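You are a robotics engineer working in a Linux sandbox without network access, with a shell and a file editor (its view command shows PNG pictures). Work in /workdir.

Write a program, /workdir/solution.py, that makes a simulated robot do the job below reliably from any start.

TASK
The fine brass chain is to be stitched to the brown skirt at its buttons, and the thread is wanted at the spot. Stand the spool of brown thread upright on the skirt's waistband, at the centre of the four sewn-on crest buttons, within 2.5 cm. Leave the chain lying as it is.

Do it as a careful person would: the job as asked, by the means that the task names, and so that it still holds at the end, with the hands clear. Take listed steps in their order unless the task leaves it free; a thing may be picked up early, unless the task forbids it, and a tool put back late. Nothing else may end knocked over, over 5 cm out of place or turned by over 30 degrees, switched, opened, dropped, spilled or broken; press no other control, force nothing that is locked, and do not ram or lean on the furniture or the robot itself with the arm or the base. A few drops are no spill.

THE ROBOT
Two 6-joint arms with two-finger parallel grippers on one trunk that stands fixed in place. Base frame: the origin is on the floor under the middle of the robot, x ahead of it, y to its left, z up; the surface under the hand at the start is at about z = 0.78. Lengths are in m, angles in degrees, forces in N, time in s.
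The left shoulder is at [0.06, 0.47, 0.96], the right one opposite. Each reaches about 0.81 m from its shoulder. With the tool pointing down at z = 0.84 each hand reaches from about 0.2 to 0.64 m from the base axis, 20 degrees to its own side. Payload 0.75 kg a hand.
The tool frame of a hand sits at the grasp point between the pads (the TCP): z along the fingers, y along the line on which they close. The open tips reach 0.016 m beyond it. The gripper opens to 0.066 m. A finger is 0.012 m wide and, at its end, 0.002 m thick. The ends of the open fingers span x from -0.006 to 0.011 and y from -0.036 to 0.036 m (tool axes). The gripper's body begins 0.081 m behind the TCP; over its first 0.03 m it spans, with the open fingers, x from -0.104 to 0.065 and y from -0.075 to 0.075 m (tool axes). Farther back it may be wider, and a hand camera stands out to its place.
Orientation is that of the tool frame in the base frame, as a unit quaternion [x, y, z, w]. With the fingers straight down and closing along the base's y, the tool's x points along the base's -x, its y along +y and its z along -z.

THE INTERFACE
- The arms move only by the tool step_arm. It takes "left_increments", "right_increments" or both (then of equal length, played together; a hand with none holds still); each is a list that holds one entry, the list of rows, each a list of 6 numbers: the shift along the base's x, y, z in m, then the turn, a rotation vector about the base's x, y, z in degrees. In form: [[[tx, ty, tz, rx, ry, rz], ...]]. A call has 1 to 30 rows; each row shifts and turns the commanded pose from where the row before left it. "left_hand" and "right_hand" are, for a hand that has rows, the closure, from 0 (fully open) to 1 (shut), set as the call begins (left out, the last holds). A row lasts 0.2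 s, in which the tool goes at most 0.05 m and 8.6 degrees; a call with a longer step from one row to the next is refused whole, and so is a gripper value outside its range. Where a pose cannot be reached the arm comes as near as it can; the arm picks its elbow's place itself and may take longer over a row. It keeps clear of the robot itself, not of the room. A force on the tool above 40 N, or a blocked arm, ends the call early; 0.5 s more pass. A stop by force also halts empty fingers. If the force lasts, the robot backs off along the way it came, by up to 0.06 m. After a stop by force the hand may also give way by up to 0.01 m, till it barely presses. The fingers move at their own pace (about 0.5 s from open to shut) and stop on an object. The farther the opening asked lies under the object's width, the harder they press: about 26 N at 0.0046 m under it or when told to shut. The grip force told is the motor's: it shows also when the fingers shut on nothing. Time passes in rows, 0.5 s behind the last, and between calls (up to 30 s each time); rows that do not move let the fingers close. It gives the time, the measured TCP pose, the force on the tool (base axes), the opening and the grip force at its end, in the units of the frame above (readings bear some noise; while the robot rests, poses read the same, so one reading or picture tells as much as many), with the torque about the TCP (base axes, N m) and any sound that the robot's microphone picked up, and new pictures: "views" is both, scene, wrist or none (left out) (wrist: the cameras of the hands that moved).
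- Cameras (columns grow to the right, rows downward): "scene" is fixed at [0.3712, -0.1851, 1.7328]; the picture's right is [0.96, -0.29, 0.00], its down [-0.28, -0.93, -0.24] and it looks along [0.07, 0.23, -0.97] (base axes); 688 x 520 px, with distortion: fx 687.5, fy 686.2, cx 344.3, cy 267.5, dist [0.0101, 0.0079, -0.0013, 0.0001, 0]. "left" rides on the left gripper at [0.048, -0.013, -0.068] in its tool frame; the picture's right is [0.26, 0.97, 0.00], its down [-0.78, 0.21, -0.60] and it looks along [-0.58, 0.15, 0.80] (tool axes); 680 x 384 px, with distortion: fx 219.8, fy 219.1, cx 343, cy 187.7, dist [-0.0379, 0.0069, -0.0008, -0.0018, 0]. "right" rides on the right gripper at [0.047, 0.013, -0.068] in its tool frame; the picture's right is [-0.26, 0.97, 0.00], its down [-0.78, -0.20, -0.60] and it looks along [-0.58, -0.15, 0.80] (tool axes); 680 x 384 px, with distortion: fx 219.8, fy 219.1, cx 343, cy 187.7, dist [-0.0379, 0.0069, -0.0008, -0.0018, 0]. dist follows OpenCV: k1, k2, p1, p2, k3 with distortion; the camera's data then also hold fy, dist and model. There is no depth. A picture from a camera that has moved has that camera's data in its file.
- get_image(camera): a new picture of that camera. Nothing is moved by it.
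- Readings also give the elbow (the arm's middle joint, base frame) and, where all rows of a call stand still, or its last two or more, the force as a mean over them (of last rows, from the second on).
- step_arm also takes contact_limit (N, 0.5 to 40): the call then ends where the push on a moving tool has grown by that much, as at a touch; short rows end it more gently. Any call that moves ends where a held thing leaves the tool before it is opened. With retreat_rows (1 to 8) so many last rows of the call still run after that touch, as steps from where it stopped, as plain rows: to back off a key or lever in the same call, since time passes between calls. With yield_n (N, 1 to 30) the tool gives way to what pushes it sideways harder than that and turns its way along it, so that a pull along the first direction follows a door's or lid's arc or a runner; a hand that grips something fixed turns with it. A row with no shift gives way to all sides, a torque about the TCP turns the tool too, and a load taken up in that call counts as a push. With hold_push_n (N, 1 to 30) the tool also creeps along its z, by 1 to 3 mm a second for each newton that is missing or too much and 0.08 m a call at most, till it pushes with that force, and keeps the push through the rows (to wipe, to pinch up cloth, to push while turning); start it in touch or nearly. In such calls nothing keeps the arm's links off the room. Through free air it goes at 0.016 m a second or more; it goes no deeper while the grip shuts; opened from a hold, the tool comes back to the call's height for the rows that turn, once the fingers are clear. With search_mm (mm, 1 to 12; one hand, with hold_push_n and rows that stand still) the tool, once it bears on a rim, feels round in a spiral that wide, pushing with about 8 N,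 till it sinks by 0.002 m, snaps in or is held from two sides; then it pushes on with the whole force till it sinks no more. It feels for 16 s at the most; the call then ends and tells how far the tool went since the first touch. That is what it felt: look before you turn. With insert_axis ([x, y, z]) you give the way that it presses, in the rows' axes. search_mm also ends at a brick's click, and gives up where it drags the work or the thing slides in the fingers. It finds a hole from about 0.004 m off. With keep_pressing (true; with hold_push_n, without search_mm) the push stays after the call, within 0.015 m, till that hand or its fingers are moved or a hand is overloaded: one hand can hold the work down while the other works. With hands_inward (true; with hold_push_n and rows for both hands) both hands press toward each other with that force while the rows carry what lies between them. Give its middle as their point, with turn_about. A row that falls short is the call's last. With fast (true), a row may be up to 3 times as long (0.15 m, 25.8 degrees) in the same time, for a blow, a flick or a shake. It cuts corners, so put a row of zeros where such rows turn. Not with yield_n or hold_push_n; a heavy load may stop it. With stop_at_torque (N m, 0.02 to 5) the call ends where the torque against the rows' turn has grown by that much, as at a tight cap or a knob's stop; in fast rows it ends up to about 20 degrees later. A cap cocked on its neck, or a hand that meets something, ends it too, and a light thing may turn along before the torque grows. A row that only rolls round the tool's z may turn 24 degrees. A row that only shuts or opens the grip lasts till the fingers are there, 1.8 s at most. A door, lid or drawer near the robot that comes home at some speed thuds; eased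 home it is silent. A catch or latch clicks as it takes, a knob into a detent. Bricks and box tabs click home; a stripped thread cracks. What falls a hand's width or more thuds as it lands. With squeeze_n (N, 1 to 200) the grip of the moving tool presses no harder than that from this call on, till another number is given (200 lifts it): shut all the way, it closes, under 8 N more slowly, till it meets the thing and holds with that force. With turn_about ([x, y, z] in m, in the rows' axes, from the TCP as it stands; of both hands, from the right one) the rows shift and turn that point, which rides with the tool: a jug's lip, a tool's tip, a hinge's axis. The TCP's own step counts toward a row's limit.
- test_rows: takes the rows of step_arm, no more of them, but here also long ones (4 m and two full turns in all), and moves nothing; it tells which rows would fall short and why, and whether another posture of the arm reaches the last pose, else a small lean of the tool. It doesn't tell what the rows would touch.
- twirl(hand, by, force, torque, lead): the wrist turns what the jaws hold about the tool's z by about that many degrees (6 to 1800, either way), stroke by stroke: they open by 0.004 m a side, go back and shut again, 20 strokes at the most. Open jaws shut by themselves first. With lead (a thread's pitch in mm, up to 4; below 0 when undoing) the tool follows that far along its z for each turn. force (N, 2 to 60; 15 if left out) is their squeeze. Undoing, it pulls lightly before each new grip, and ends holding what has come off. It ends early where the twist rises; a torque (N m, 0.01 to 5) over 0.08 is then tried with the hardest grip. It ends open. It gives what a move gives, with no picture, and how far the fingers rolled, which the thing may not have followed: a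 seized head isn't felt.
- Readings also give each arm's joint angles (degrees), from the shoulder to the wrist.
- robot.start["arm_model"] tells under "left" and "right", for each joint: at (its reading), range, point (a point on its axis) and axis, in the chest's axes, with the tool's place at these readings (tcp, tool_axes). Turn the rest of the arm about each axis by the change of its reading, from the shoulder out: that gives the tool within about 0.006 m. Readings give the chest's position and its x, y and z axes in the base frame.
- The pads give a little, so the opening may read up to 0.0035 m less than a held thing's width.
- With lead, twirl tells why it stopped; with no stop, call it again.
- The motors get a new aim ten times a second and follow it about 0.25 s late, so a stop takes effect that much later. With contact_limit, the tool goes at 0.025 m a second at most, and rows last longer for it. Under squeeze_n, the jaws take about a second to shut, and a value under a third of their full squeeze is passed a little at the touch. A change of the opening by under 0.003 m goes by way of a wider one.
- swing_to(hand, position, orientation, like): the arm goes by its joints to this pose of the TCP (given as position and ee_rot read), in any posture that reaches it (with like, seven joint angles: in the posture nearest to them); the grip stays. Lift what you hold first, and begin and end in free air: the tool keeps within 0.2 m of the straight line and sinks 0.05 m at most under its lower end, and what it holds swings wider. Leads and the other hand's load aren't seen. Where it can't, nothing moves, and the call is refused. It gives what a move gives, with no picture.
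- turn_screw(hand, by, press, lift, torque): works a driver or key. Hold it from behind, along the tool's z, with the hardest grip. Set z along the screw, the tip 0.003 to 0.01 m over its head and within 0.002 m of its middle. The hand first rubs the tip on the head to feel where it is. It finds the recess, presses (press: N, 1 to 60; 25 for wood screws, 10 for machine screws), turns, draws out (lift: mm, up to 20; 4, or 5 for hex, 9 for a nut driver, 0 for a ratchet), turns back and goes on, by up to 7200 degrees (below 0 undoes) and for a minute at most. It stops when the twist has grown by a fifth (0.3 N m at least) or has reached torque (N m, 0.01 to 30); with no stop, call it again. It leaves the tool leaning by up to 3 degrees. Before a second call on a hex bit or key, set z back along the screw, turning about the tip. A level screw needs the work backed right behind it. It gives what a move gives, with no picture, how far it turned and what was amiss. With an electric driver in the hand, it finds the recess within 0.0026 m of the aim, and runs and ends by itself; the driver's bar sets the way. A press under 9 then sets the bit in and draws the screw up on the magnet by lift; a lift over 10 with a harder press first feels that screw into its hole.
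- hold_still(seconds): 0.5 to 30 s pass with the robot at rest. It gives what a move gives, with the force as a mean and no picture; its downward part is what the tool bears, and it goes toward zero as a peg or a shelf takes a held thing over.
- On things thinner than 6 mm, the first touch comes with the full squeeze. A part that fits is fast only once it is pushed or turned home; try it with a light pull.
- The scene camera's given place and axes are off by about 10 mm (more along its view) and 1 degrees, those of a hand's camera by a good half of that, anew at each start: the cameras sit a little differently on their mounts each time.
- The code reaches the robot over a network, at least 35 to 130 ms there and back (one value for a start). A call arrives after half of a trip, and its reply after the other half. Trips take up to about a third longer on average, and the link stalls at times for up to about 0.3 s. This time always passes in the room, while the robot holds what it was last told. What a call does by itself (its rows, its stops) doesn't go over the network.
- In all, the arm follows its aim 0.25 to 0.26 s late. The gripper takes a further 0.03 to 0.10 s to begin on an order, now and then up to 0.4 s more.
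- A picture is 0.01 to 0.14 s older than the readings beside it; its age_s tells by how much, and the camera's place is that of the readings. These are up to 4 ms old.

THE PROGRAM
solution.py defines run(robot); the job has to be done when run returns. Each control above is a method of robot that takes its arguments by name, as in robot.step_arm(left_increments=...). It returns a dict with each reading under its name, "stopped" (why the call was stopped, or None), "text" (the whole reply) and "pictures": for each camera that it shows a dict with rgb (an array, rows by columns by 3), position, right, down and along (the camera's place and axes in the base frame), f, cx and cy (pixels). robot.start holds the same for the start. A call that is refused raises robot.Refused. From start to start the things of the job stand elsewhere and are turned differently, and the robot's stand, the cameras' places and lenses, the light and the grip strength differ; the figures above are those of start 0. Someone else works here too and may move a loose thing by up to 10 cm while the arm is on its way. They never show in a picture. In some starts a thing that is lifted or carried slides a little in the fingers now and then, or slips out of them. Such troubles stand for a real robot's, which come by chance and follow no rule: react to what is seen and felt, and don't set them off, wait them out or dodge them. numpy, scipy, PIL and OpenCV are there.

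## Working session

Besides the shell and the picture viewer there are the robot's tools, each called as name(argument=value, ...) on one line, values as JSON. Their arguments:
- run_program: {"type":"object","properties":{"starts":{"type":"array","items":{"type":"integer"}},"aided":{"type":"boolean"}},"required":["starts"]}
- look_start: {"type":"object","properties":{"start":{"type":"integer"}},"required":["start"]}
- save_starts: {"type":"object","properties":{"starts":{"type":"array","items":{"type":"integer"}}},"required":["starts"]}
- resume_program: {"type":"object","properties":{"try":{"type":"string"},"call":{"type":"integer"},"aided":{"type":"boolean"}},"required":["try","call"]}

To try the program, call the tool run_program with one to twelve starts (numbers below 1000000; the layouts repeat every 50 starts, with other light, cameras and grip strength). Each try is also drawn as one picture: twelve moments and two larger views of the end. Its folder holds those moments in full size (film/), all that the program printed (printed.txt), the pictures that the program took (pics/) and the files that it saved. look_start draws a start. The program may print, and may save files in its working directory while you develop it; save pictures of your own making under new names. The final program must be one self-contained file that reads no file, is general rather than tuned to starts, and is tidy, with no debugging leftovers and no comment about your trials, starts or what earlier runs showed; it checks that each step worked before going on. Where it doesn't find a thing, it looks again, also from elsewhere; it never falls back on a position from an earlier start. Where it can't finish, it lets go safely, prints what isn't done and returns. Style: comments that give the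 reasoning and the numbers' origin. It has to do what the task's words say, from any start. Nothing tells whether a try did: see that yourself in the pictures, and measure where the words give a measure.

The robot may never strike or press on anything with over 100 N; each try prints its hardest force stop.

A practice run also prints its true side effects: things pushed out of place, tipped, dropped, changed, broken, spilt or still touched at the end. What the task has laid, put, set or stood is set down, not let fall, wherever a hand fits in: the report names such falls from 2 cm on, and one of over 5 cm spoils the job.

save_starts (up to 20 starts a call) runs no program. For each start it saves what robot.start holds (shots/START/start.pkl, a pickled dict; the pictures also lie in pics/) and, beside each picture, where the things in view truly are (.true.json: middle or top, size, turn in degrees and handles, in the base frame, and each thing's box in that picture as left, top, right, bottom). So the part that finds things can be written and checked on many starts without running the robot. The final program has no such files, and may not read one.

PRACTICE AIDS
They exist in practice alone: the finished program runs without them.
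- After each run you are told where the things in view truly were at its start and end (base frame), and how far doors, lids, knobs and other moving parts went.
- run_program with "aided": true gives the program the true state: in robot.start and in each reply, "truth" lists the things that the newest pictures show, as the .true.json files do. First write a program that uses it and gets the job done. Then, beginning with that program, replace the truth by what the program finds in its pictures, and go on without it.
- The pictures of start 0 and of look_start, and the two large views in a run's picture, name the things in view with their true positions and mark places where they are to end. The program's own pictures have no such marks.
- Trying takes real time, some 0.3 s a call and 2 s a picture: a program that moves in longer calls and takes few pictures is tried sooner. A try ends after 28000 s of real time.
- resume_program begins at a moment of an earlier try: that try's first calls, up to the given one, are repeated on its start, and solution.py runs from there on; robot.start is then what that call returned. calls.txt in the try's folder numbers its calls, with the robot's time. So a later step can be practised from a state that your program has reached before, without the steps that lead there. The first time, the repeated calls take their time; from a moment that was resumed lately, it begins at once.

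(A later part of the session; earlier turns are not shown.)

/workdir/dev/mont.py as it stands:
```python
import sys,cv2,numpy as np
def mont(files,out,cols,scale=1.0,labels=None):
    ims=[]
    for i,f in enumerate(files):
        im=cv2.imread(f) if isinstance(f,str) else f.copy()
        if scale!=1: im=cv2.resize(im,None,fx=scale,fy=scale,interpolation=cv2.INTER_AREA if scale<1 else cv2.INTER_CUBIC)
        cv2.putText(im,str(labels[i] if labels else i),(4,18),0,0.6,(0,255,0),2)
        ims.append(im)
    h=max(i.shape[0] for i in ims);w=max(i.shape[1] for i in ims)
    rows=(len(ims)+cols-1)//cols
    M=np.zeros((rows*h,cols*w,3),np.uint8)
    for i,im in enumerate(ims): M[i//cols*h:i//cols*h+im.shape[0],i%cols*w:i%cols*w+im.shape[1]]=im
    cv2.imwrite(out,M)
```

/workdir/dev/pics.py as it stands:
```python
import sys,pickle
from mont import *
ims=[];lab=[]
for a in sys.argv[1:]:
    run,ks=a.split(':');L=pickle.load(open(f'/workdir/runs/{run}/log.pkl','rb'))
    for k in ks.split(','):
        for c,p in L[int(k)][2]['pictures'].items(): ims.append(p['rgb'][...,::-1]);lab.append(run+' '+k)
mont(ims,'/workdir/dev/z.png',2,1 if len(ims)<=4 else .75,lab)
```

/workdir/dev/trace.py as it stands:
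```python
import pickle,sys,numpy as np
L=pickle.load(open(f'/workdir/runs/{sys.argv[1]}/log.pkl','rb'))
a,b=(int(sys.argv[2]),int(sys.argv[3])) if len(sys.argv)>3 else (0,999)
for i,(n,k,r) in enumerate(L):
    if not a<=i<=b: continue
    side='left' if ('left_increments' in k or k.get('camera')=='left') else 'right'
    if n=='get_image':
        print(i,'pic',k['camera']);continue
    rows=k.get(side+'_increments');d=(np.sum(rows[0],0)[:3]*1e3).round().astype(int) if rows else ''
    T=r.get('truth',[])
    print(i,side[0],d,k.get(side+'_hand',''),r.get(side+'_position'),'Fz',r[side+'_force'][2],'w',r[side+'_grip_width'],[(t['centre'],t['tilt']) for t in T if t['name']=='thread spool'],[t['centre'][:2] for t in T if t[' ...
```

```bash
cd /workdir/dev; cat > nt.sh <<'E'
#!/bin/bash
# notes of a run, short
sed 's/np.float64//g;s/array//g;s/  */ /g' /workdir/runs/$1/notes.txt | grep -v -E "${2:-^NOPE}" | cut -c1-${3:-170}
E
chmod +x nt.sh; for s in 16 19; do echo == $s; ./nt.sh 009_start$s " table | buttons | calib " | sed -n '/SCENARIO/,$p' | head -62; done
```

```text
== 16
30 SCENARIO READY ([0.404, -0.032, 0.794], 90)
36 survey [ 0.387 -0.022 0.796] [0.3 0.96 0.01] 0.78 [ 0.624 -0.146 0.788] [0.006 0. 0. ] 0.2669 ([0.404, -0.032, 0.794], 90)
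36 stand up right 72.82889788634742 45 False ([0.404, -0.032, 0.794], 90)
39 pick [ 0.406 -0.035 0.791] [ 0.29 0.96 -0.03] 0.82 miss [ 12.2 -24.9 73.9] ([0.404, -0.032, 0.794], 90)
41 pick [ 0.405 -0.034 0.791] [ 0.29 0.96 -0.03] 0.8 miss [-5.9 0.9 41.3] ([0.404, -0.032, 0.794], 90)
43 pick [ 0.405 -0.033 0.792] [ 0.29 0.96 -0.02] 0.86 miss [-2.4 -0.1 0.2] ([0.404, -0.032, 0.794], 90)
47 held [ 0.0068 -0.0014 0.0066] [-0.71 -0.04 0.71] 0.57 0.016 ([0.401, -0.037, 0.822], 92)
48 held [ 0.007 -0.0016 0.0074] [-0.68 -0.05 0.73] 0.58 0.016 ([0.401, -0.037, 0.823], 92)
48 hole False 90.0 ([0.401, -0.037, 0.823], 92)
49 leg [ 0.39 -0.0536 0.8432] 0.013 ([0.39, -0.054, 0.836], 89)
50 leg [ 0.3759 -0.0744 0.8305] 0.001 ([0.376, -0.075, 0.823], 89)
51 leg [ 0.3635 -0.0954 0.8315] 0.002 ([0.364, -0.096, 0.824], 88)
57 down [ 9. 5.8 3. -0.8 -2.5 -2.6] ([0.364, -0.096, 0.794], 89)
67 survey [ 0.348 -0.087 0.796] [-0.79 0.61 0.01] 0.94 [ 0.624 -0.146 0.788] [0.006 0. 0. ] 0.2818 ([0.364, -0.096, 0.794], 90)
67 stand up right 322.57128847727455 45 False ([0.364, -0.096, 0.794], 90)
70 pick [ 0.363 -0.097 0.791] [-0.78 0.62 0.03] 0.94 miss [-5.8 5.2 88. ] ([0.364, -0.096, 0.794], 90)
72 pick [ 0.364 -0.097 0.792] [-0.78 0.62 0.02] 0.91 miss [-2. 0.2 42.7] ([0.364, -0.096, 0.794], 90)
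74 pick [ 0.364 -0.097 0.792] [-0.78 0.63 0.01] 0.91 miss [-0.8 0.4 -0.7] ([0.364, -0.096, 0.794], 90)
78 STOP stopped in row 1 (right hand): the held thing left the tool; the commanded pose is now the measured one [] ([0.37, -0.11, 0.794], 90)
84 survey [ 0.353 -0.1 0.796] [-0.78 0.62 0.01] 0.95 [ 0.624 -0.146 0.788] [0.006 0. 0. ] 0.2741 ([0.37, -0.11, 0.794], 90)
84 stand up right 321.62344227738697 45 False ([0.37, -0.11, 0.794], 90)
87 pick [ 0.369 -0.111 0.791] [-0.79 0.62 0.03] 0.95 miss [-6. -0.4 90.5] ([0.37, -0.11, 0.794], 90)
89 pick [ 0.369 -0.111 0.792] [-0.79 0.62 0.02] 0.96 miss [-1.2 0.5 42.7] ([0.37, -0.11, 0.794], 90)
91 pick [ 0.37 -0.111 0.793] [-0.79 0.62 0.01] 0.88 miss [-0.4 -0.9 -0.7] ([0.37, -0.11, 0.794], 90)
95 held [ 0.0069 -0.0009 0.0058] [ 0.72 0.03 -0.7 ] 0.67 0.016 ([0.367, -0.115, 0.823], 92)
96 held [ 0.007 -0.0008 0.0059] [ 0.72 0.03 -0.7 ] 0.69 0.016 ([0.367, -0.115, 0.823], 92)
96 hole True -90.0 ([0.367, -0.115, 0.823], 92)
97 leg [ 0.363 -0.0976 0.8426] 0.012 ([0.362, -0.096, 0.835], 93)
98 leg [ 0.3591 -0.0983 0.8283] -0.014 ([0.355, -0.095, 0.822], 67)
99 leg [ 0.3575 -0.0993 0.8358] -0.007 ([0.351, -0.093, 0.832], 40)
100 leg [ 0.3581 -0.0975 0.8542] 0.012 ([0.351, -0.091, 0.854], 13)
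107 down [10.4 7.5 4.5 1.4 -1.1 -1.2 -1.4] ([0.353, -0.09, 0.804], 13)
117 survey [ 0.343 -0.087 0.803] [0.01 0. 1. ] 0.94 [ 0.624 -0.146 0.788] [0.006 0. 0. ] 0.2867 ([0.359, -0.096, 0.801], 0)
120 pick [ 0.362 -0.095 0.797] [-0.03 0.05 1. ] 0.89 miss [ 16.5 -21.7 75.6] ([0.359, -0.096, 0.801], 0)
122 pick [ 0.36 -0.097 0.799] [-0.01 0.07 1. ] 0.84 miss [-6. -0.4 36.2] ([0.359, -0.096, 0.801], 0)
124 pick [ 0.36 -0.097 0.8 ] [-0.02 0.05 1. ] 0.8 miss [-1.2 0.4 0.1] ([0.359, -0.096, 0.801], 0)
128 held [ 0.0071 -0.0016 0.0066] [-0.72 0.05 -0.69] 0.67 0.0224 ([0.359, -0.1, 0.831], 2)
130 leg [ 0.4415 -0.1206 0.8506] 0.011 ([0.442, -0.12, 0.842], 1)
131 leg [ 0.5276 -0.1454 0.8405] 0.001 ([0.528, -0.146, 0.832], 3)
132 leg [ 0.6121 -0.1684 0.8394] -0.0 ([0.612, -0.17, 0.831], 2)
133 held [ 0.0071 -0.002 0.0077] [-0.74 0.07 -0.67] 0.62 0.0221 ([0.612, -0.17, 0.831], 2)
133 place [ 32.4 11.1 -23.9] turn [ 0. -0. 0.] band [-1.4 -1.8 1.2] 0.0 ([0.612, -0.17, 0.831], 2)
135 held [ 0.007 -0.002 0.0083] [-0.74 0.09 -0.67] 0.59 0.0221 ([0.644, -0.159, 0.833], 2)
135 place [ 1.6 -0.9 -26.8] turn [ 0. -0. 0.] band [-0.9 -2.7 1.4] 0.0 ([0.644, -0.159, 0.833], 2)
137 held [ 0.0068 -0.0018 0.0076] [-0.76 0.07 -0.65] 0.58 0.0221 ([0.644, -0.159, 0.82], 2)
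137 place [ 1.7 0.2 -13.5] turn [ 0. -0. 0.] band [-1.4 -1.1 1.5] 0.0 ([0.644, -0.159, 0.82], 2)
144 down [ 9.5 5.4 3.4 0.5 -1. -1.5 -1.2] ([0.647, -0.157, 0.805], 3)
152 survey [ 0.628 -0.145 0.803] [0. 0. 1.] 0.99 [ 0.624 -0.146 0.788] [0.006 0. 0. ] 0.0043 ([0.645, -0.156, 0.805], 1)
== 19
32 SCENARIO READY ([0.665, -0.137, 0.797], 90)
38 survey [ 0.652 -0.144 0.797] [-0.93 0.37 -0.05] 0.89 [ 0.628 -0.115 0.788] [0.006 0. 0. ] 0.037 ([0.665, -0.137, 0.797], 90)
38 stand up right 347.30388450567574 45 False ([0.665, -0.137, 0.797], 90)
41 pick [ 0.661 -0.131 0.793] [-0.92 0.4 0.04] 0.93 miss [ 2.8 17.9 79.1] ([0.665, -0.137, 0.797], 90)
43 pick [ 0.662 -0.134 0.794] [-0.91 0.41 0.03] 0.99 miss [-9.3 -3.9 40. ] ([0.665, -0.137, 0.797], 90)
45 pick [ 0.663 -0.135 0.795] [-0.91 0.41 0.03] 0.95 miss [-2.5 -1.2 -0.6] ([0.665, -0.136, 0.797], 90)
50 held [ 0.0067 -0.0004 0.0052] [ 0.73 0.05 -0.68] 0.54 0.0154 ([0.659, -0.139, 0.828], 85)
51 held [ 0.0064 -0.0005 0.0049] [ 0.73 0.04 -0.68] 0.54 0.0154 ([0.659, -0.139, 0.829], 85)
51 hole False -90.0 ([0.659, -0.139, 0.829], 85)
52 leg [ 0.588 -0.1283 0.8257] -0.008 ([0.589, -0.13, 0.823], 83)
53 leg [ 0.513 -0.1199 0.8248] -0.009 ([0.515, -0.121, 0.823], 82)
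54 leg [ 0.4403 -0.1106 0.8272] -0.007 ([0.443, -0.112, 0.827], 81)
55 leg [ 0.3661 -0.1016 0.8279] -0.006 ([0.37, -0.103, 0.828], 80)
69 down [23.4 22.5 22. 19.2 15.6 13.2 10.6 7.3 3.2 0.7 -2.1 -6.5 -6.8 -6.8] ([0.37, -0.1, 0.797], 81)
79 survey [ 0.362 -0.107 0.794] [-0.78 0.62 0.03] 0.88 [ 0.627 -0.111 0.788] [0.006 0. 0. ] 0.2652 ([0.368, -0.099, 0.794], 90)
79 stand up right 141.54001896937658 45 False ([0.368, -0.099, 0.794], 90)
82 pick [ 0.374 -0.091 0.792] [-0.75 0.66 -0.01] 0.79 miss [ 6.2 -26. 75.2] ([0.368, -0.099, 0.794], 90)
84 pick [ 0.371 -0.091 0.791] [-0.72 0.69 -0.04] 0.53 miss [-3.2 0.4 44.2] ([0.368, -0.099, 0.794], 90)
86 pick [ 0.37 -0.094 0.792] [-0.75 0.67 -0. ] 0.73 miss [ 0.6 4.3 -0.9] ([0.368, -0.099, 0.794], 90)
88 pick [ 0.37 -0.094 0.792] [-0.75 0.66 -0. ] 0.84 miss [-1. 1.1 -3.8] ([0.368, -0.099, 0.794], 90)
90 pick [ 0.37 -0.094 0.792] [-0.75 0.66 -0.01] 0.85 miss [-0.7 0.9 -4.1] ([0.368, -0.099, 0.794], 90)
92 pick [ 0.37 -0.094 0.792] [-0.75 0.66 -0. ] 0.88 miss [-0.9 0. -3.6] ([0.368, -0.099, 0.794], 90)
94 pick [ 0.37 -0.094 0.792] [-0.75 0.67 -0.01] 0.79 miss [-1.6 -3. -2.7] ([0.368, -0.099, 0.794], 90)
99 held [ 0.0045 -0.0018 0.0084] [-0.68 -0.06 0.73] 0.78 0.0198 ([0.366, -0.102, 0.823], 90)
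100 held [ 0.0046 -0.0019 0.0083] [-0.68 -0.07 0.73] 0.76 0.0198 ([0.366, -0.102, 0.824], 90)
100 hole True 90.0 ([0.366, -0.102, 0.824], 90)
101 leg [ 0.3642 -0.1015 0.825 ] -0.006 ([0.361, -0.104, 0.818], 90)
102 leg [ 0.3629 -0.1003 0.8193] -0.006 ([0.365, -0.106, 0.811], 63)
103 leg [ 0.3626 -0.0994 0.8189] -0.006 ([0.371, -0.107, 0.814], 35)
104 leg [ 0.3613 -0.0972 0.8352] 0.01 ([0.375, -0.107, 0.838], 20)
113 down [10.4 7.5 4.1 1.3 -1.3 -4.1 -6.3 -6.4 -6.6] ([0.377, -0.105, 0.804], 19)
123 survey [ 0.364 -0.11 0.803] [0.01 0.01 1. ] 0.9 [ 0.627 -0.111 0.788] [0.006 0. 0. ] 0.2624 ([0.371, -0.102, 0.801], 0)
126 pick [ 0.381 -0.104 0.797] [0.02 0.04 1. ] 0.86 miss [ 4.7 -18.7 87.6] ([0.371, -0.102, 0.801], 0)
128 pick [ 0.376 -0.107 0.799] [0.02 0.07 1. ] 0.76 miss [-5.7 3.4 36.2] ([0.371, -0.102, 0.801], 0)
130 pick [ 0.374 -0.108 0.799] [0.01 0.02 1. ] 0.73 miss [ 0.4 1.3 -0.6] ([0.371, -0.102, 0.801], 0)
134 held [ 0.0073 -0.0003 0.008 ] [-0.73 0.02 -0.68] 0.65 0.0224 ([0.37, -0.107, 0.83], 2)
136 leg [ 0.4532 -0.1118 0.8488] 0.01 ([0.449, -0.108, 0.838], 1)
137 leg [ 0.5315 -0.1168 0.8393] 0.0 ([0.528, -0.113, 0.827], 1)
138 leg [ 0.6111 -0.1244 0.8382] -0.001 ([0.608, -0.122, 0.825], 1)
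139 held [ 0.0079 -0.0005 0.0066] [-0.73 -0. -0.69] 0.59 0.0224 ([0.608, -0.122, 0.825], 1)
139 place [ 35.1 16.2 -18.2] turn [ 0. -0. -0.] band [ 1.6 0.2 -2.8] 0.0 ([0.608, -0.122, 0.825], 1)
141 held [ 0.0078 -0.0004 0.0068] [-0.74 -0. -0.68] 0.54 0.0224 ([0.645, -0.104, 0.831], 1)
141 place [ -1.4 -0.5 -25. ] turn [ 0. -0. -0.] band [ 3.3 -1. -1.6] 0.0 ([0.645, -0.104, 0.831], 1)
143 held [ 0.0075 -0.0003 0.0068] [-0.73 -0. -0.68] 0.55 0.0224 ([0.644, -0.104, 0.825], 1)
143 place [ -0.9 -0.8 -19.4] turn [ 0. -0. -0.] band [ 3.3 -0.9 -1.4] 0.0 ([0.644, -0.104, 0.825], 1)
149 down [ 8.1 4.1 1.3 -1. -1.3 -2.1] ([0.645, -0.103, 0.804], 1)
157 survey [ 0.629 -0.107 0.803] [0. 0.01 1. ] 0.94 [ 0.627 -0.111 0.788] [0.006 0. 0. ] 0.0045 ([0.642, -0.099, 0.805], 0)
```

```bash
cd /workdir/dev; python trace.py 009_start16 74 78 | cut -c1-150;  python trace.py 009_start19 45 50 | cut -c1-150; python trace.py 009_start19 92 99 | cut -c1-150; grep -h held ../runs/009_start1[78]/notes.txt | grep -E ", (8|9)[0-9]\)" | cut -c1-120; python pics.py 009_start16:47,74 009_start19:99 009_start16:128
```

```text
74 r [0 0 0]  [0.3638, -0.0973, 0.8009] Fz 6.0 w 0.066 [([0.364, -0.096, 0.794], 90)] [[0.742, -0.155]] 
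75 r [0 0 0] 1 [0.364, -0.0978, 0.8005] Fz 5.2 w 0.0194 [([0.364, -0.097, 0.794], 90)] [[0.742, -0.155]] 
76 r [ 0  0 30]  [0.3625, -0.1024, 0.8098] Fz -9.2 w 0.0194 [([0.363, -0.102, 0.803], 91)] [[0.742, -0.155]] 
77 r [ 0  0 21]  [0.3625, -0.1027, 0.8294] Fz -8.2 w 0.0129 [([0.371, -0.11, 0.796], 95)] [[0.742, -0.155]] 
78 r [0 0 0]  [0.3626, -0.1025, 0.831] Fz 0.4 w 0.0 [([0.37, -0.11, 0.794], 90)] [[0.742, -0.155]] stopped in row 1 (right hand): the held thing left 
45 r [0 0 0]  [0.6617, -0.1332, 0.8025] Fz 5.5 w 0.0659 [([0.665, -0.136, 0.797], 90)] [[0.742, -0.105]] 
46 r [0 0 0] 1 [0.6641, -0.1351, 0.804] Fz 3.6 w 0.0154 [([0.664, -0.137, 0.799], 83)] [[0.743, -0.102]] 
47 r [ 0  0 30]  [0.6593, -0.1381, 0.8044] Fz -5.9 w 0.0154 [([0.659, -0.14, 0.8], 85)] [[0.74, -0.102]] 
48 r [ 0  0 30]  [0.6595, -0.1377, 0.8276] Fz -9.4 w 0.0154 [([0.659, -0.139, 0.822], 85)] [[0.741, -0.102]] 
49 r [0 0 6]  [0.6595, -0.1377, 0.8328] Fz -9.1 w 0.0154 [([0.659, -0.14, 0.828], 85)] [[0.741, -0.102]] 
50 r [0 0 0]  [0.6597, -0.1376, 0.8334] Fz -9.1 w 0.0154 [([0.659, -0.139, 0.828], 85)] [[0.741, -0.102]] 
92 r [0 0 0]  [0.3686, -0.0935, 0.7988] Fz -2.7 w 0.0659 [([0.368, -0.099, 0.794], 90)] [[0.741, -0.102]] 
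93 r [ 2 -1  3]  [0.368, -0.0961, 0.7988] Fz -4.2 w 0.0659 [([0.368, -0.099, 0.794], 90)] [[0.741, -0.102]] 
94 r [0 0 0]  [0.368, -0.0964, 0.7988] Fz -5.7 w 0.0659 [([0.368, -0.099, 0.794], 90)] [[0.741, -0.102]] 
95 r [3 2 3]  [0.3696, -0.0986, 0.8004] Fz -3.0 w 0.0656 [([0.368, -0.099, 0.794], 90)] [[0.741, -0.102]] 
96 r [0 0 0] 1 [0.37, -0.0986, 0.8011] Fz -0.1 w 0.0198 [([0.367, -0.1, 0.794], 90)] [[0.741, -0.102]] 
97 r [ 0  0 30]  [0.3681, -0.0997, 0.8208] Fz -8.7 w 0.0198 [([0.365, -0.102, 0.813], 90)] [[0.741, -0.102]] 
98 r [ 0  0 10]  [0.3682, -0.0995, 0.8298] Fz -8.3 w 0.0198 [([0.365, -0.102, 0.822], 90)] [[0.741, -0.102]] 
99 r [0 0 0]  [0.3682, -0.0995, 0.8306] Fz -9.7 w 0.0198 [([0.366, -0.102, 0.823], 90)] [[0.741, -0.102]] 
83 held [ 0.0067 -0.0024  0.0087] [-0.79 -0.09  0.61] 0.46 0.0155 ([0.522, -0.094, 0.824], 97)
84 held [ 0.007  -0.0013  0.008 ] [-0.8  -0.03  0.59] 0.64 0.0155 ([0.522, -0.094, 0.824], 97)
37 held [ 0.0079 -0.0014  0.0074] [-0.72 -0.03  0.69] 0.53 0.0152 ([0.503, -0.078, 0.825], 91)
38 held [ 0.0079 -0.0016  0.0073] [-0.72 -0.05  0.69] 0.53 0.0152 ([0.504, -0.078, 0.826], 91)
66 held [ 0.0076 -0.0003  0.0059] [ 0.71  0.01 -0.7 ] 0.74 0.0158 ([0.356, -0.105, 0.825], 93)
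67 held [ 0.0076 -0.0005  0.0059] [ 0.71  0.01 -0.7 ] 0.73 0.0158 ([0.356, -0.105, 0.825], 93)
```

View /workdir/dev/z.png

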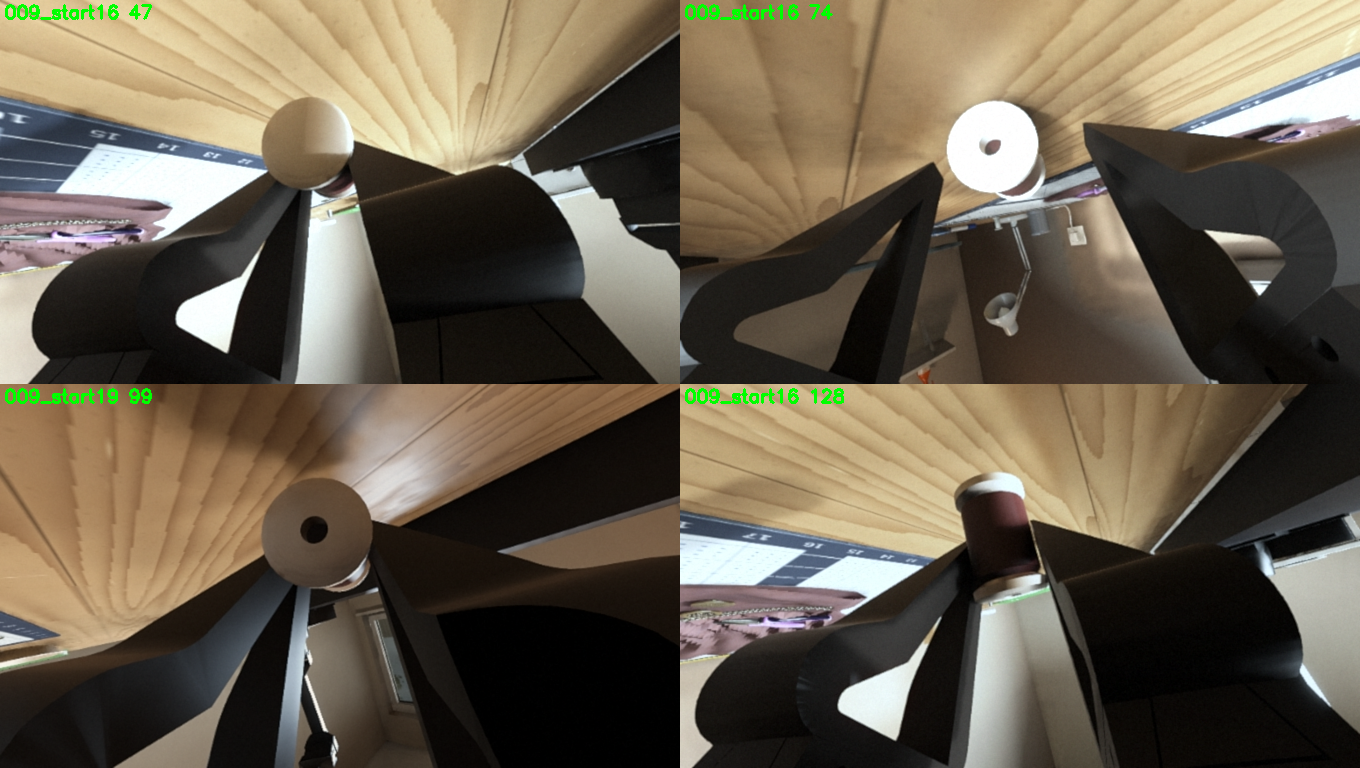

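```bash
cd /workdir/dev; sed -n 72,78p ../runs/009_start16/calls.txt | cut -c1-160; cat > ../solution.py <<'E'
import numpy as np
def run(robot):
    def st(rows, **k):
        r = robot.step_arm(right_increments=[rows], **k)
        t = [t for t in r.get("truth", []) if t["name"] == "thread spool"]
        print(k, r["right_position"], r["right_grip_width"], r["right_finger_force"], [(a["centre"], a["tilt"]) for a in t], r["stopped"])
        return r
    Z = [[0.0] * 6] * 3
    for dz in (0, -0.003):
        st([[0, 0, dz, 0, 0, 0]])
        for f in (4, 8, 12, 20, 200):
            st(Z, right_hand=1, squeeze_n=f)
            st(Z)
        st(Z, right_hand=0.2)
E
```

```text
72 115.3 s step_arm
73 116.9 s step_arm
74 117.6 s step_arm
75 120.1 s step_arm
76 121.3 s step_arm
77 122.2 s step_arm
78 123.4 s step_arm
```

resume_program(try="009_start16", call=74, aided=true)

```text
start 16: the program ran to its end; ended at 155 s after 24 calls; force stops 0; side effects: thread brown tipped; picture: runs/010_start16/film.png
truly, at the start (base frame, m): thread spool middle [0.329, 0.021, 0.801], turned -11.0 degrees; gathered skirt middle [0.742, -0.155, 0.786], its own corners [[0.598, -0.002, 0.789], [0.614, -0.311, 0.789], [0.997, -0.427, 0.783], [0.99, 0.106, 0.783]], 100% lying open; fine brass chain middle [0.668, -0.088, 0.788]; spare crest button middle [0.515, 0.21, 0.785], turned 40.0 degrees; spare crest button middle [0.53, 0.25, 0.785], turned -70.0 degrees; spare crest button middle [0.585, 0.26, 0.785], turned -150.0 degrees; sewn crest button middle [0.627, -0.205, 0.787], turned -93.0 degrees; white dish middle [0.54, 0.41, 0.79], turned -90.0 degrees; sewn crest button middle [0.62, -0.111, 0.786], turned -89.0 degrees; sewn crest button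 middle [0.661, -0.204, 0.786], turned -97.0 degrees; marking chalk middle [0.723, 0.233, 0.786], turned -70.0 degrees; sewn crest button middle [0.655, -0.109, 0.786], turned -58.0 degrees; chain-nose pliers middle [0.714, -0.036, 0.788], turned -103.0 degrees; chain-nose pliers grip middle [0.735, -0.039, 0.788], turned to 17.0 degrees (shut 17.0, open 0.0); chain-nose pliers grip middle [0.714, -0.271, 0.788], turned to 20.8 degrees (shut 21.0, open 0.0); chain-nose pliers middle [0.73, -0.255, 0.787], turned 135.0 degrees
truly, at the end (base frame, m): thread spool middle [0.365, -0.098, 0.794], turned 55.0 degrees; gathered skirt middle [0.742, -0.155, 0.786], its own corners [[0.598, -0.002, 0.789], [0.614, -0.311, 0.789], [0.997, -0.427, 0.783], [0.99, 0.106, 0.783]], 100% lying open; fine brass chain middle [0.668, -0.088, 0.788]; sewn crest button middle [0.62, -0.111, 0.786], turned -89.0 degrees; sewn crest button middle [0.627, -0.205, 0.787], turned -93.0 degrees; sewn crest button middle [0.655, -0.109, 0.786], turned -58.0 degrees; sewn crest button middle [0.661, -0.204, 0.786], turned -97.0 degrees; spare crest button middle [0.515, 0.21, 0.785], turned 40.0 degrees; spare crest button middle [0.53, 0.25, 0.785], turned -70.0 degrees; chain-nose pliers middle [0.714, -0.036, 0.788], turned -103.0 degrees; white dish middle [0.54, 0.41, 0.79], turned -90.0 degrees; chain-nose pliers grip middle [0.735, -0.039, 0.788], turned to 17.0 degrees (shut 17.0, open 0.0); spare crest button middle [0.585, 0.26, 0.785], turned -150.0 degrees; chain-nose pliers grip middle [0.714, -0.271, 0.788], turned to 20.8 degrees (shut 21.0, open 0.0); chain-nose pliers middle [0.73, -0.255, 0.787], turned 135.0 degrees; gridded craft mat middle [0.785, -0.15, 0.781], turned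 -90.0 degrees
truly, parts that move: chain-nose pliers grip turns from 17 (shut) to 0 (open) degrees: 17 at the start, 17 to 17 on the way, 17 at the end; chain-nose pliers grip turns from 21 (shut) to 0 (open) degrees: 20.8 at the start, 20.8 to 20.8 on the way, 20.8 at the end; chain-nose pliers grip turns from 21 (shut) to 0 (open) degrees: 20.8 at the start, 20.8 to 20.8 on the way, 20.8 at the end; chain-nose pliers grip turns from 17 (shut) to 0 (open) degrees: 17 at the start, 17 to 17 on the way, 17 at the end
{} [0.3639, -0.0974, 0.8008] 0.066 0.1 [([0.364, -0.096, 0.794], 90)] None
{'right_hand': 1, 'squeeze_n': 4} [0.3641, -0.0983, 0.7988] 0.0204 5.4 [([0.364, -0.097, 0.794], 90)] None
{} [0.3642, -0.0983, 0.7988] 0.0204 5.3 [([0.364, -0.097, 0.794], 90)] None
{'right_hand': 1, 'squeeze_n': 8} [0.3643, -0.0983, 0.7987] 0.0201 7.4 [([0.364, -0.097, 0.794], 90)] None
{} [0.3643, -0.0983, 0.7987] 0.0201 7.6 [([0.364, -0.097, 0.794], 90)] None
{'right_hand': 1, 'squeeze_n': 12} [0.3643, -0.0983, 0.7987] 0.0201 12.6 [([0.364, -0.097, 0.794], 90)] None
{} [0.3644, -0.0983, 0.7987] 0.0201 12.0 [([0.364, -0.097, 0.794], 90)] None
{'right_hand': 1, 'squeeze_n': 20} [0.3644, -0.0984, 0.7987] 0.0197 20.3 [([0.364, -0.097, 0.794], 90)] None
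{} [0.3644, -0.0984, 0.7987] 0.0197 20.4 [([0.364, -0.097, 0.794], 90)] None
{'right_hand': 1, 'squeeze_n': 200} [0.3645, -0.0984, 0.7987] 0.0197 25.9 [([0.364, -0.097, 0.794], 90)] None
{} [0.3645, -0.0984, 0.7987] 0.0197 25.8 [([0.365, -0.097, 0.794], 90)] None
{'right_hand': 0.2} [0.3645, -0.0984, 0.7988] 0.0527 0.0 [([0.365, -0.098, 0.794], 90)] None
{} [0.3644, -0.0987, 0.7976] 0.0527 0.0 [([0.365, -0.098, 0.794], 90)] None
{'right_hand': 1, 'squeeze_n': 4} [0.3641, -0.0994, 0.7972] 0.0401 2.8 [([0.365, -0.098, 0.794], 90)] None
{} [0.3641, -0.0994, 0.7972] 0.0401 3.4 [([0.365, -0.098, 0.794], 90)] None
{'right_hand': 1, 'squeeze_n': 8} [0.3639, -0.0996, 0.7972] 0.0299 2.4 [([0.365, -0.098, 0.794], 90)] None
{} [0.364, -0.0993, 0.7971] 0.0218 7.1 [([0.365, -0.098, 0.794], 90)] None
{'right_hand': 1, 'squeeze_n': 12} [0.3641, -0.0993, 0.7971] 0.0218 9.7 [([0.365, -0.098, 0.794], 90)] None
{} [0.3641, -0.0992, 0.7971] 0.0214 12.1 [([0.365, -0.098, 0.794], 90)] None
{'right_hand': 1, 'squeeze_n': 20} [0.3642, -0.0992, 0.7971] 0.0211 20.4 [([0.365, -0.098, 0.794], 90)] None
{} [0.3642, -0.0991, 0.7971] 0.0211 20.4 [([0.365, -0.098, 0.794], 90)] None
{'right_hand': 1, 'squeeze_n': 200} [0.3643, -0.099, 0.7971] 0.0211 25.7 [([0.365, -0.098, 0.794], 90)] None
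{} [0.3643, -0.099, 0.7971] 0.0211 25.3 [([0.365, -0.098, 0.794], 90)] None
{'right_hand': 0.2} [0.3643, -0.099, 0.7976] 0.053 0.1 [([0.365, -0.098, 0.794], 90)] None
```

```bash
cd /workdir/dev; cat > ../solution.py <<'E'
import numpy as np
def run(robot):
    h = np.array([0.785, -0.62, 0])
    def st(d, n=1, **k):
        return robot.step_arm(right_increments=[[list(np.array(d) / n) + [0, 0, 0]] * n], **k)
    def test(name):
        st([0, 0, 0], 3, right_hand=1, squeeze_n=12)
        r = st([0, 0, 0], 2)
        t = [t for t in r.get("truth", []) if t["name"] == "thread spool"][0]
        d = np.array(r["right_position"]) - t["centre"]
        print(name, "tcp along %.1f up %.1f" % (d @ h * 1e3, d[2] * 1e3), r["right_grip_width"], r["right_finger_force"], t["tilt"], t["centre"])
        st([0, 0, 0], 3, right_hand=0.4)
    test("as is")
    for k in range(3):
        st(0.005 * h); test("fwd")
    for k in range(6):
        st(-0.005 * h); test("back")
    st(0.012 * h)
    for k in range(5):
        st([0, 0, 0.006]); test("up")
E
```

```text
(no output)
```

resume_program(try="009_start16", call=74, aided=true)

```text
start 16: the program ran to its end; ended at 206 s after 60 calls; force stops 0; side effects: thread brown tipped; picture: runs/011_start16/film.png
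truly, at the start (base frame, m): thread spool middle [0.329, 0.021, 0.801], turned -11.0 degrees; gathered skirt middle [0.742, -0.155, 0.786], its own corners [[0.598, -0.002, 0.789], [0.614, -0.311, 0.789], [0.997, -0.427, 0.783], [0.99, 0.106, 0.783]], 100% lying open; fine brass chain middle [0.668, -0.088, 0.788]; spare crest button middle [0.515, 0.21, 0.785], turned 40.0 degrees; spare crest button middle [0.53, 0.25, 0.785], turned -70.0 degrees; spare crest button middle [0.585, 0.26, 0.785], turned -150.0 degrees; sewn crest button middle [0.627, -0.205, 0.787], turned -93.0 degrees; white dish middle [0.54, 0.41, 0.79], turned -90.0 degrees; sewn crest button middle [0.62, -0.111, 0.786], turned -89.0 degrees; sewn crest button middle [0.661, -0.204, 0.786], turned -97.0 degrees; marking chalk middle [0.723, 0.233, 0.786], turned -70.0 degrees; sewn crest button middle [0.655, -0.109, 0.786], turned -58.0 degrees; chain-nose pliers middle [0.714, -0.036, 0.788], turned -103.0 degrees; chain-nose pliers grip middle [0.735, -0.039, 0.788], turned to 17.0 degrees (shut 17.0, open 0.0); chain-nose pliers grip middle [0.714, -0.271, 0.788], turned to 20.8 degrees (shut 21.0, open 0.0); chain-nose pliers middle [0.73, -0.255, 0.787], turned 135.0 degrees
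truly, at the end (base frame, m): thread spool middle [0.366, -0.102, 0.794], turned 55.0 degrees; gathered skirt middle [0.742, -0.155, 0.786], its own corners [[0.598, -0.002, 0.789], [0.614, -0.311, 0.789], [0.997, -0.427, 0.783], [0.99, 0.106, 0.783]], 100% lying open; fine brass chain middle [0.668, -0.088, 0.788]; sewn crest button middle [0.62, -0.111, 0.786], turned -89.0 degrees; sewn crest button middle [0.627, -0.205, 0.787], turned -93.0 degrees; sewn crest button middle [0.655, -0.109, 0.786], turned -58.0 degrees; sewn crest button middle [0.661, -0.204, 0.786], turned -97.0 degrees; spare crest button middle [0.515, 0.21, 0.785], turned 40.0 degrees; spare crest button middle [0.53, 0.25, 0.785], turned -70.0 degrees; chain-nose pliers middle [0.714, -0.036, 0.788], turned -103.0 degrees; white dish middle [0.54, 0.41, 0.79], turned -90.0 degrees; chain-nose pliers grip middle [0.735, -0.039, 0.788], turned to 17.0 degrees (shut 17.0, open 0.0); spare crest button middle [0.585, 0.26, 0.785], turned -150.0 degrees; chain-nose pliers grip middle [0.714, -0.271, 0.788], turned to 20.8 degrees (shut 21.0, open 0.0); chain-nose pliers middle [0.73, -0.255, 0.787], turned 135.0 degrees; gridded craft mat middle [0.785, -0.15, 0.781], turned -90.0 degrees
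truly, parts that move: chain-nose pliers grip turns from 17 (shut) to 0 (open) degrees: 17 at the start, 17 to 17 on the way, 17 at the end; chain-nose pliers grip turns from 21 (shut) to 0 (open) degrees: 20.8 at the start, 20.8 to 20.8 on the way, 20.8 at the end
as is tcp along 0.7 up 5.9 0.0194 10.1 90 [0.364, -0.097, 0.794]
fwd tcp along 2.9 up 5.7 0.018 12.3 90 [0.366, -0.098, 0.794]
fwd tcp along 9.4 up 3.5 0.0269 10.2 90 [0.365, -0.099, 0.794]
fwd tcp along 11.3 up 3.5 0.0269 11.9 90 [0.365, -0.099, 0.794]
back tcp along 10.8 up 3.7 0.0269 9.7 90 [0.365, -0.099, 0.794]
back tcp along 3.6 up 4.7 0.019 10.2 90 [0.367, -0.1, 0.794]
back tcp along -1.0 up 5.6 0.0207 10.2 90 [0.368, -0.1, 0.794]
back tcp along -5.9 up 6.3 0.0231 12.0 90 [0.368, -0.1, 0.794]
back tcp along -10.6 up 7.0 0.0241 10.4 90 [0.368, -0.1, 0.794]
back tcp along -15.0 up 8.6 0.0269 12.3 89 [0.367, -0.098, 0.795]
up tcp along -4.2 up 6.4 0.0224 10.0 90 [0.367, -0.1, 0.794]
up tcp along -4.9 up 7.3 0.0224 9.8 90 [0.367, -0.101, 0.794]
up tcp along -4.2 up 9.6 0.0201 12.4 90 [0.366, -0.102, 0.795]
up tcp along -4.9 up 16.8 0.016 9.7 90 [0.366, -0.103, 0.794]
up tcp along -4.5 up 25.7 0.0003 0.0 90 [0.366, -0.102, 0.794]
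```

```bash
cd /workdir/dev; cat > ../solution.py <<'E'
import numpy as np
from scipy.spatial.transform import Rotation as Rot
def run(robot):
    h = Rot.from_quat(robot.start["right_ee_rot"]).apply([0, 0, 1]) * [1, 1, 0]; h /= np.linalg.norm(h)
    def st(d, n=1, **k):
        return robot.step_arm(right_increments=[[list(np.array(d) / n) + [0, 0, 0]] * n], **k)
    def test(name):
        r = st([0, 0, 0], 3, right_hand=1, squeeze_n=20)
        t = [t for t in r.get("truth", []) if t["name"] == "thread spool"][0]
        d = np.array(r["right_position"]) - t["centre"]
        print(name, "tcp along %.1f up %.1f" % (d @ h * 1e3, d[2] * 1e3), r["right_grip_width"], t["tilt"], t["centre"])
        st([0, 0, 0], 3, right_hand=0.4)
    test("as is")
    for k in range(4):
        st([0, 0, -0.003]); test("down")
    for k in range(2):
        st(-0.004 * h); test("back")
    for k in range(5):
        st(0.004 * h); test("fwd")
    for k in range(5):
        st([0, 0, 0.007]); test("up")
E
```

```text
(no output)
```

resume_program(try="009_start16", call=124, aided=true)

```text
start 16: the program ran to its end; ended at 266 s after 50 calls; force stops 0; side effects: none; picture: runs/012_start16/film.png
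truly, at the start (base frame, m): thread spool middle [0.329, 0.021, 0.801], turned -11.0 degrees; gathered skirt middle [0.742, -0.155, 0.786], its own corners [[0.598, -0.002, 0.789], [0.614, -0.311, 0.789], [0.997, -0.427, 0.783], [0.99, 0.106, 0.783]], 100% lying open; fine brass chain middle [0.668, -0.088, 0.788]; spare crest button middle [0.515, 0.21, 0.785], turned 40.0 degrees; spare crest button middle [0.53, 0.25, 0.785], turned -70.0 degrees; spare crest button middle [0.585, 0.26, 0.785], turned -150.0 degrees; sewn crest button middle [0.627, -0.205, 0.787], turned -93.0 degrees; white dish middle [0.54, 0.41, 0.79], turned -90.0 degrees; sewn crest button middle [0.62, -0.111, 0.786], turned -89.0 degrees; sewn crest button middle [0.661, -0.204, 0.786], turned -97.0 degrees; marking chalk middle [0.723, 0.233, 0.786], turned -70.0 degrees; sewn crest button middle [0.655, -0.109, 0.786], turned -58.0 degrees; chain-nose pliers middle [0.714, -0.036, 0.788], turned -103.0 degrees; chain-nose pliers grip middle [0.735, -0.039, 0.788], turned to 17.0 degrees (shut 17.0, open 0.0); chain-nose pliers grip middle [0.714, -0.271, 0.788], turned to 20.8 degrees (shut 21.0, open 0.0); chain-nose pliers middle [0.73, -0.255, 0.787], turned 135.0 degrees
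truly, at the end (base frame, m): thread spool middle [0.36, -0.086, 0.801], turned 22.0 degrees; gathered skirt middle [0.742, -0.155, 0.786], its own corners [[0.598, -0.002, 0.789], [0.614, -0.311, 0.789], [0.997, -0.427, 0.783], [0.99, 0.106, 0.783]], 100% lying open; fine brass chain middle [0.668, -0.088, 0.788]; sewn crest button middle [0.62, -0.111, 0.786], turned -89.0 degrees; sewn crest button middle [0.627, -0.205, 0.787], turned -93.0 degrees; sewn crest button middle [0.655, -0.109, 0.786], turned -58.0 degrees; sewn crest button middle [0.661, -0.204, 0.786], turned -97.0 degrees; spare crest button middle [0.515, 0.21, 0.785], turned 40.0 degrees; spare crest button middle [0.53, 0.25, 0.785], turned -70.0 degrees; chain-nose pliers middle [0.714, -0.036, 0.788], turned -103.0 degrees; white dish middle [0.54, 0.41, 0.79], turned -90.0 degrees; chain-nose pliers grip middle [0.735, -0.039, 0.788], turned to 17.0 degrees (shut 17.0, open 0.0); spare crest button middle [0.585, 0.26, 0.785], turned -150.0 degrees; chain-nose pliers grip middle [0.714, -0.271, 0.788], turned to 20.8 degrees (shut 21.0, open 0.0); chain-nose pliers middle [0.73, -0.255, 0.787], turned 135.0 degrees; gridded craft mat middle [0.785, -0.15, 0.781], turned -90.0 degrees
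truly, parts that move: chain-nose pliers grip turns from 17 (shut) to 0 (open) degrees: 17 at the start, 17 to 17 on the way, 17 at the end; chain-nose pliers grip turns from 21 (shut) to 0 (open) degrees: 20.8 at the start, 20.8 to 20.8 on the way, 20.8 at the end
as is tcp along -2.4 up 21.2 0.0258 0 [0.363, -0.092, 0.802]
down tcp along -2.0 up 21.4 0.0255 0 [0.364, -0.092, 0.801]
down tcp along -1.6 up 17.4 0.0241 0 [0.364, -0.092, 0.802]
down tcp along -1.1 up 15.7 0.0238 0 [0.365, -0.092, 0.801]
down tcp along -2.5 up 11.1 0.0235 0 [0.365, -0.091, 0.802]
back tcp along -5.5 up 10.8 0.0235 0 [0.365, -0.091, 0.801]
back tcp along -11.6 up 7.2 0.0187 2 [0.366, -0.09, 0.802]
fwd tcp along -9.9 up 7.3 0.0204 0 [0.365, -0.09, 0.802]
fwd tcp along -5.2 up 10.4 0.0235 0 [0.365, -0.089, 0.802]
fwd tcp along -0.7 up 11.1 0.0235 0 [0.364, -0.089, 0.802]
fwd tcp along 0.9 up 10.2 0.0228 0 [0.365, -0.088, 0.802]
fwd tcp along 4.2 up 9.2 0.0221 0 [0.365, -0.087, 0.802]
up tcp along 3.7 up 8.6 0.0221 0 [0.364, -0.087, 0.802]
up tcp along 0.5 up 7.3 0.0221 1 [0.363, -0.086, 0.802]
up tcp along 0.4 up 12.8 0.0231 1 [0.362, -0.086, 0.802]
up tcp along 0.6 up 21.3 0.0248 0 [0.361, -0.086, 0.802]
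up tcp along 0.8 up 27.4 0.0269 0 [0.36, -0.086, 0.802]
```

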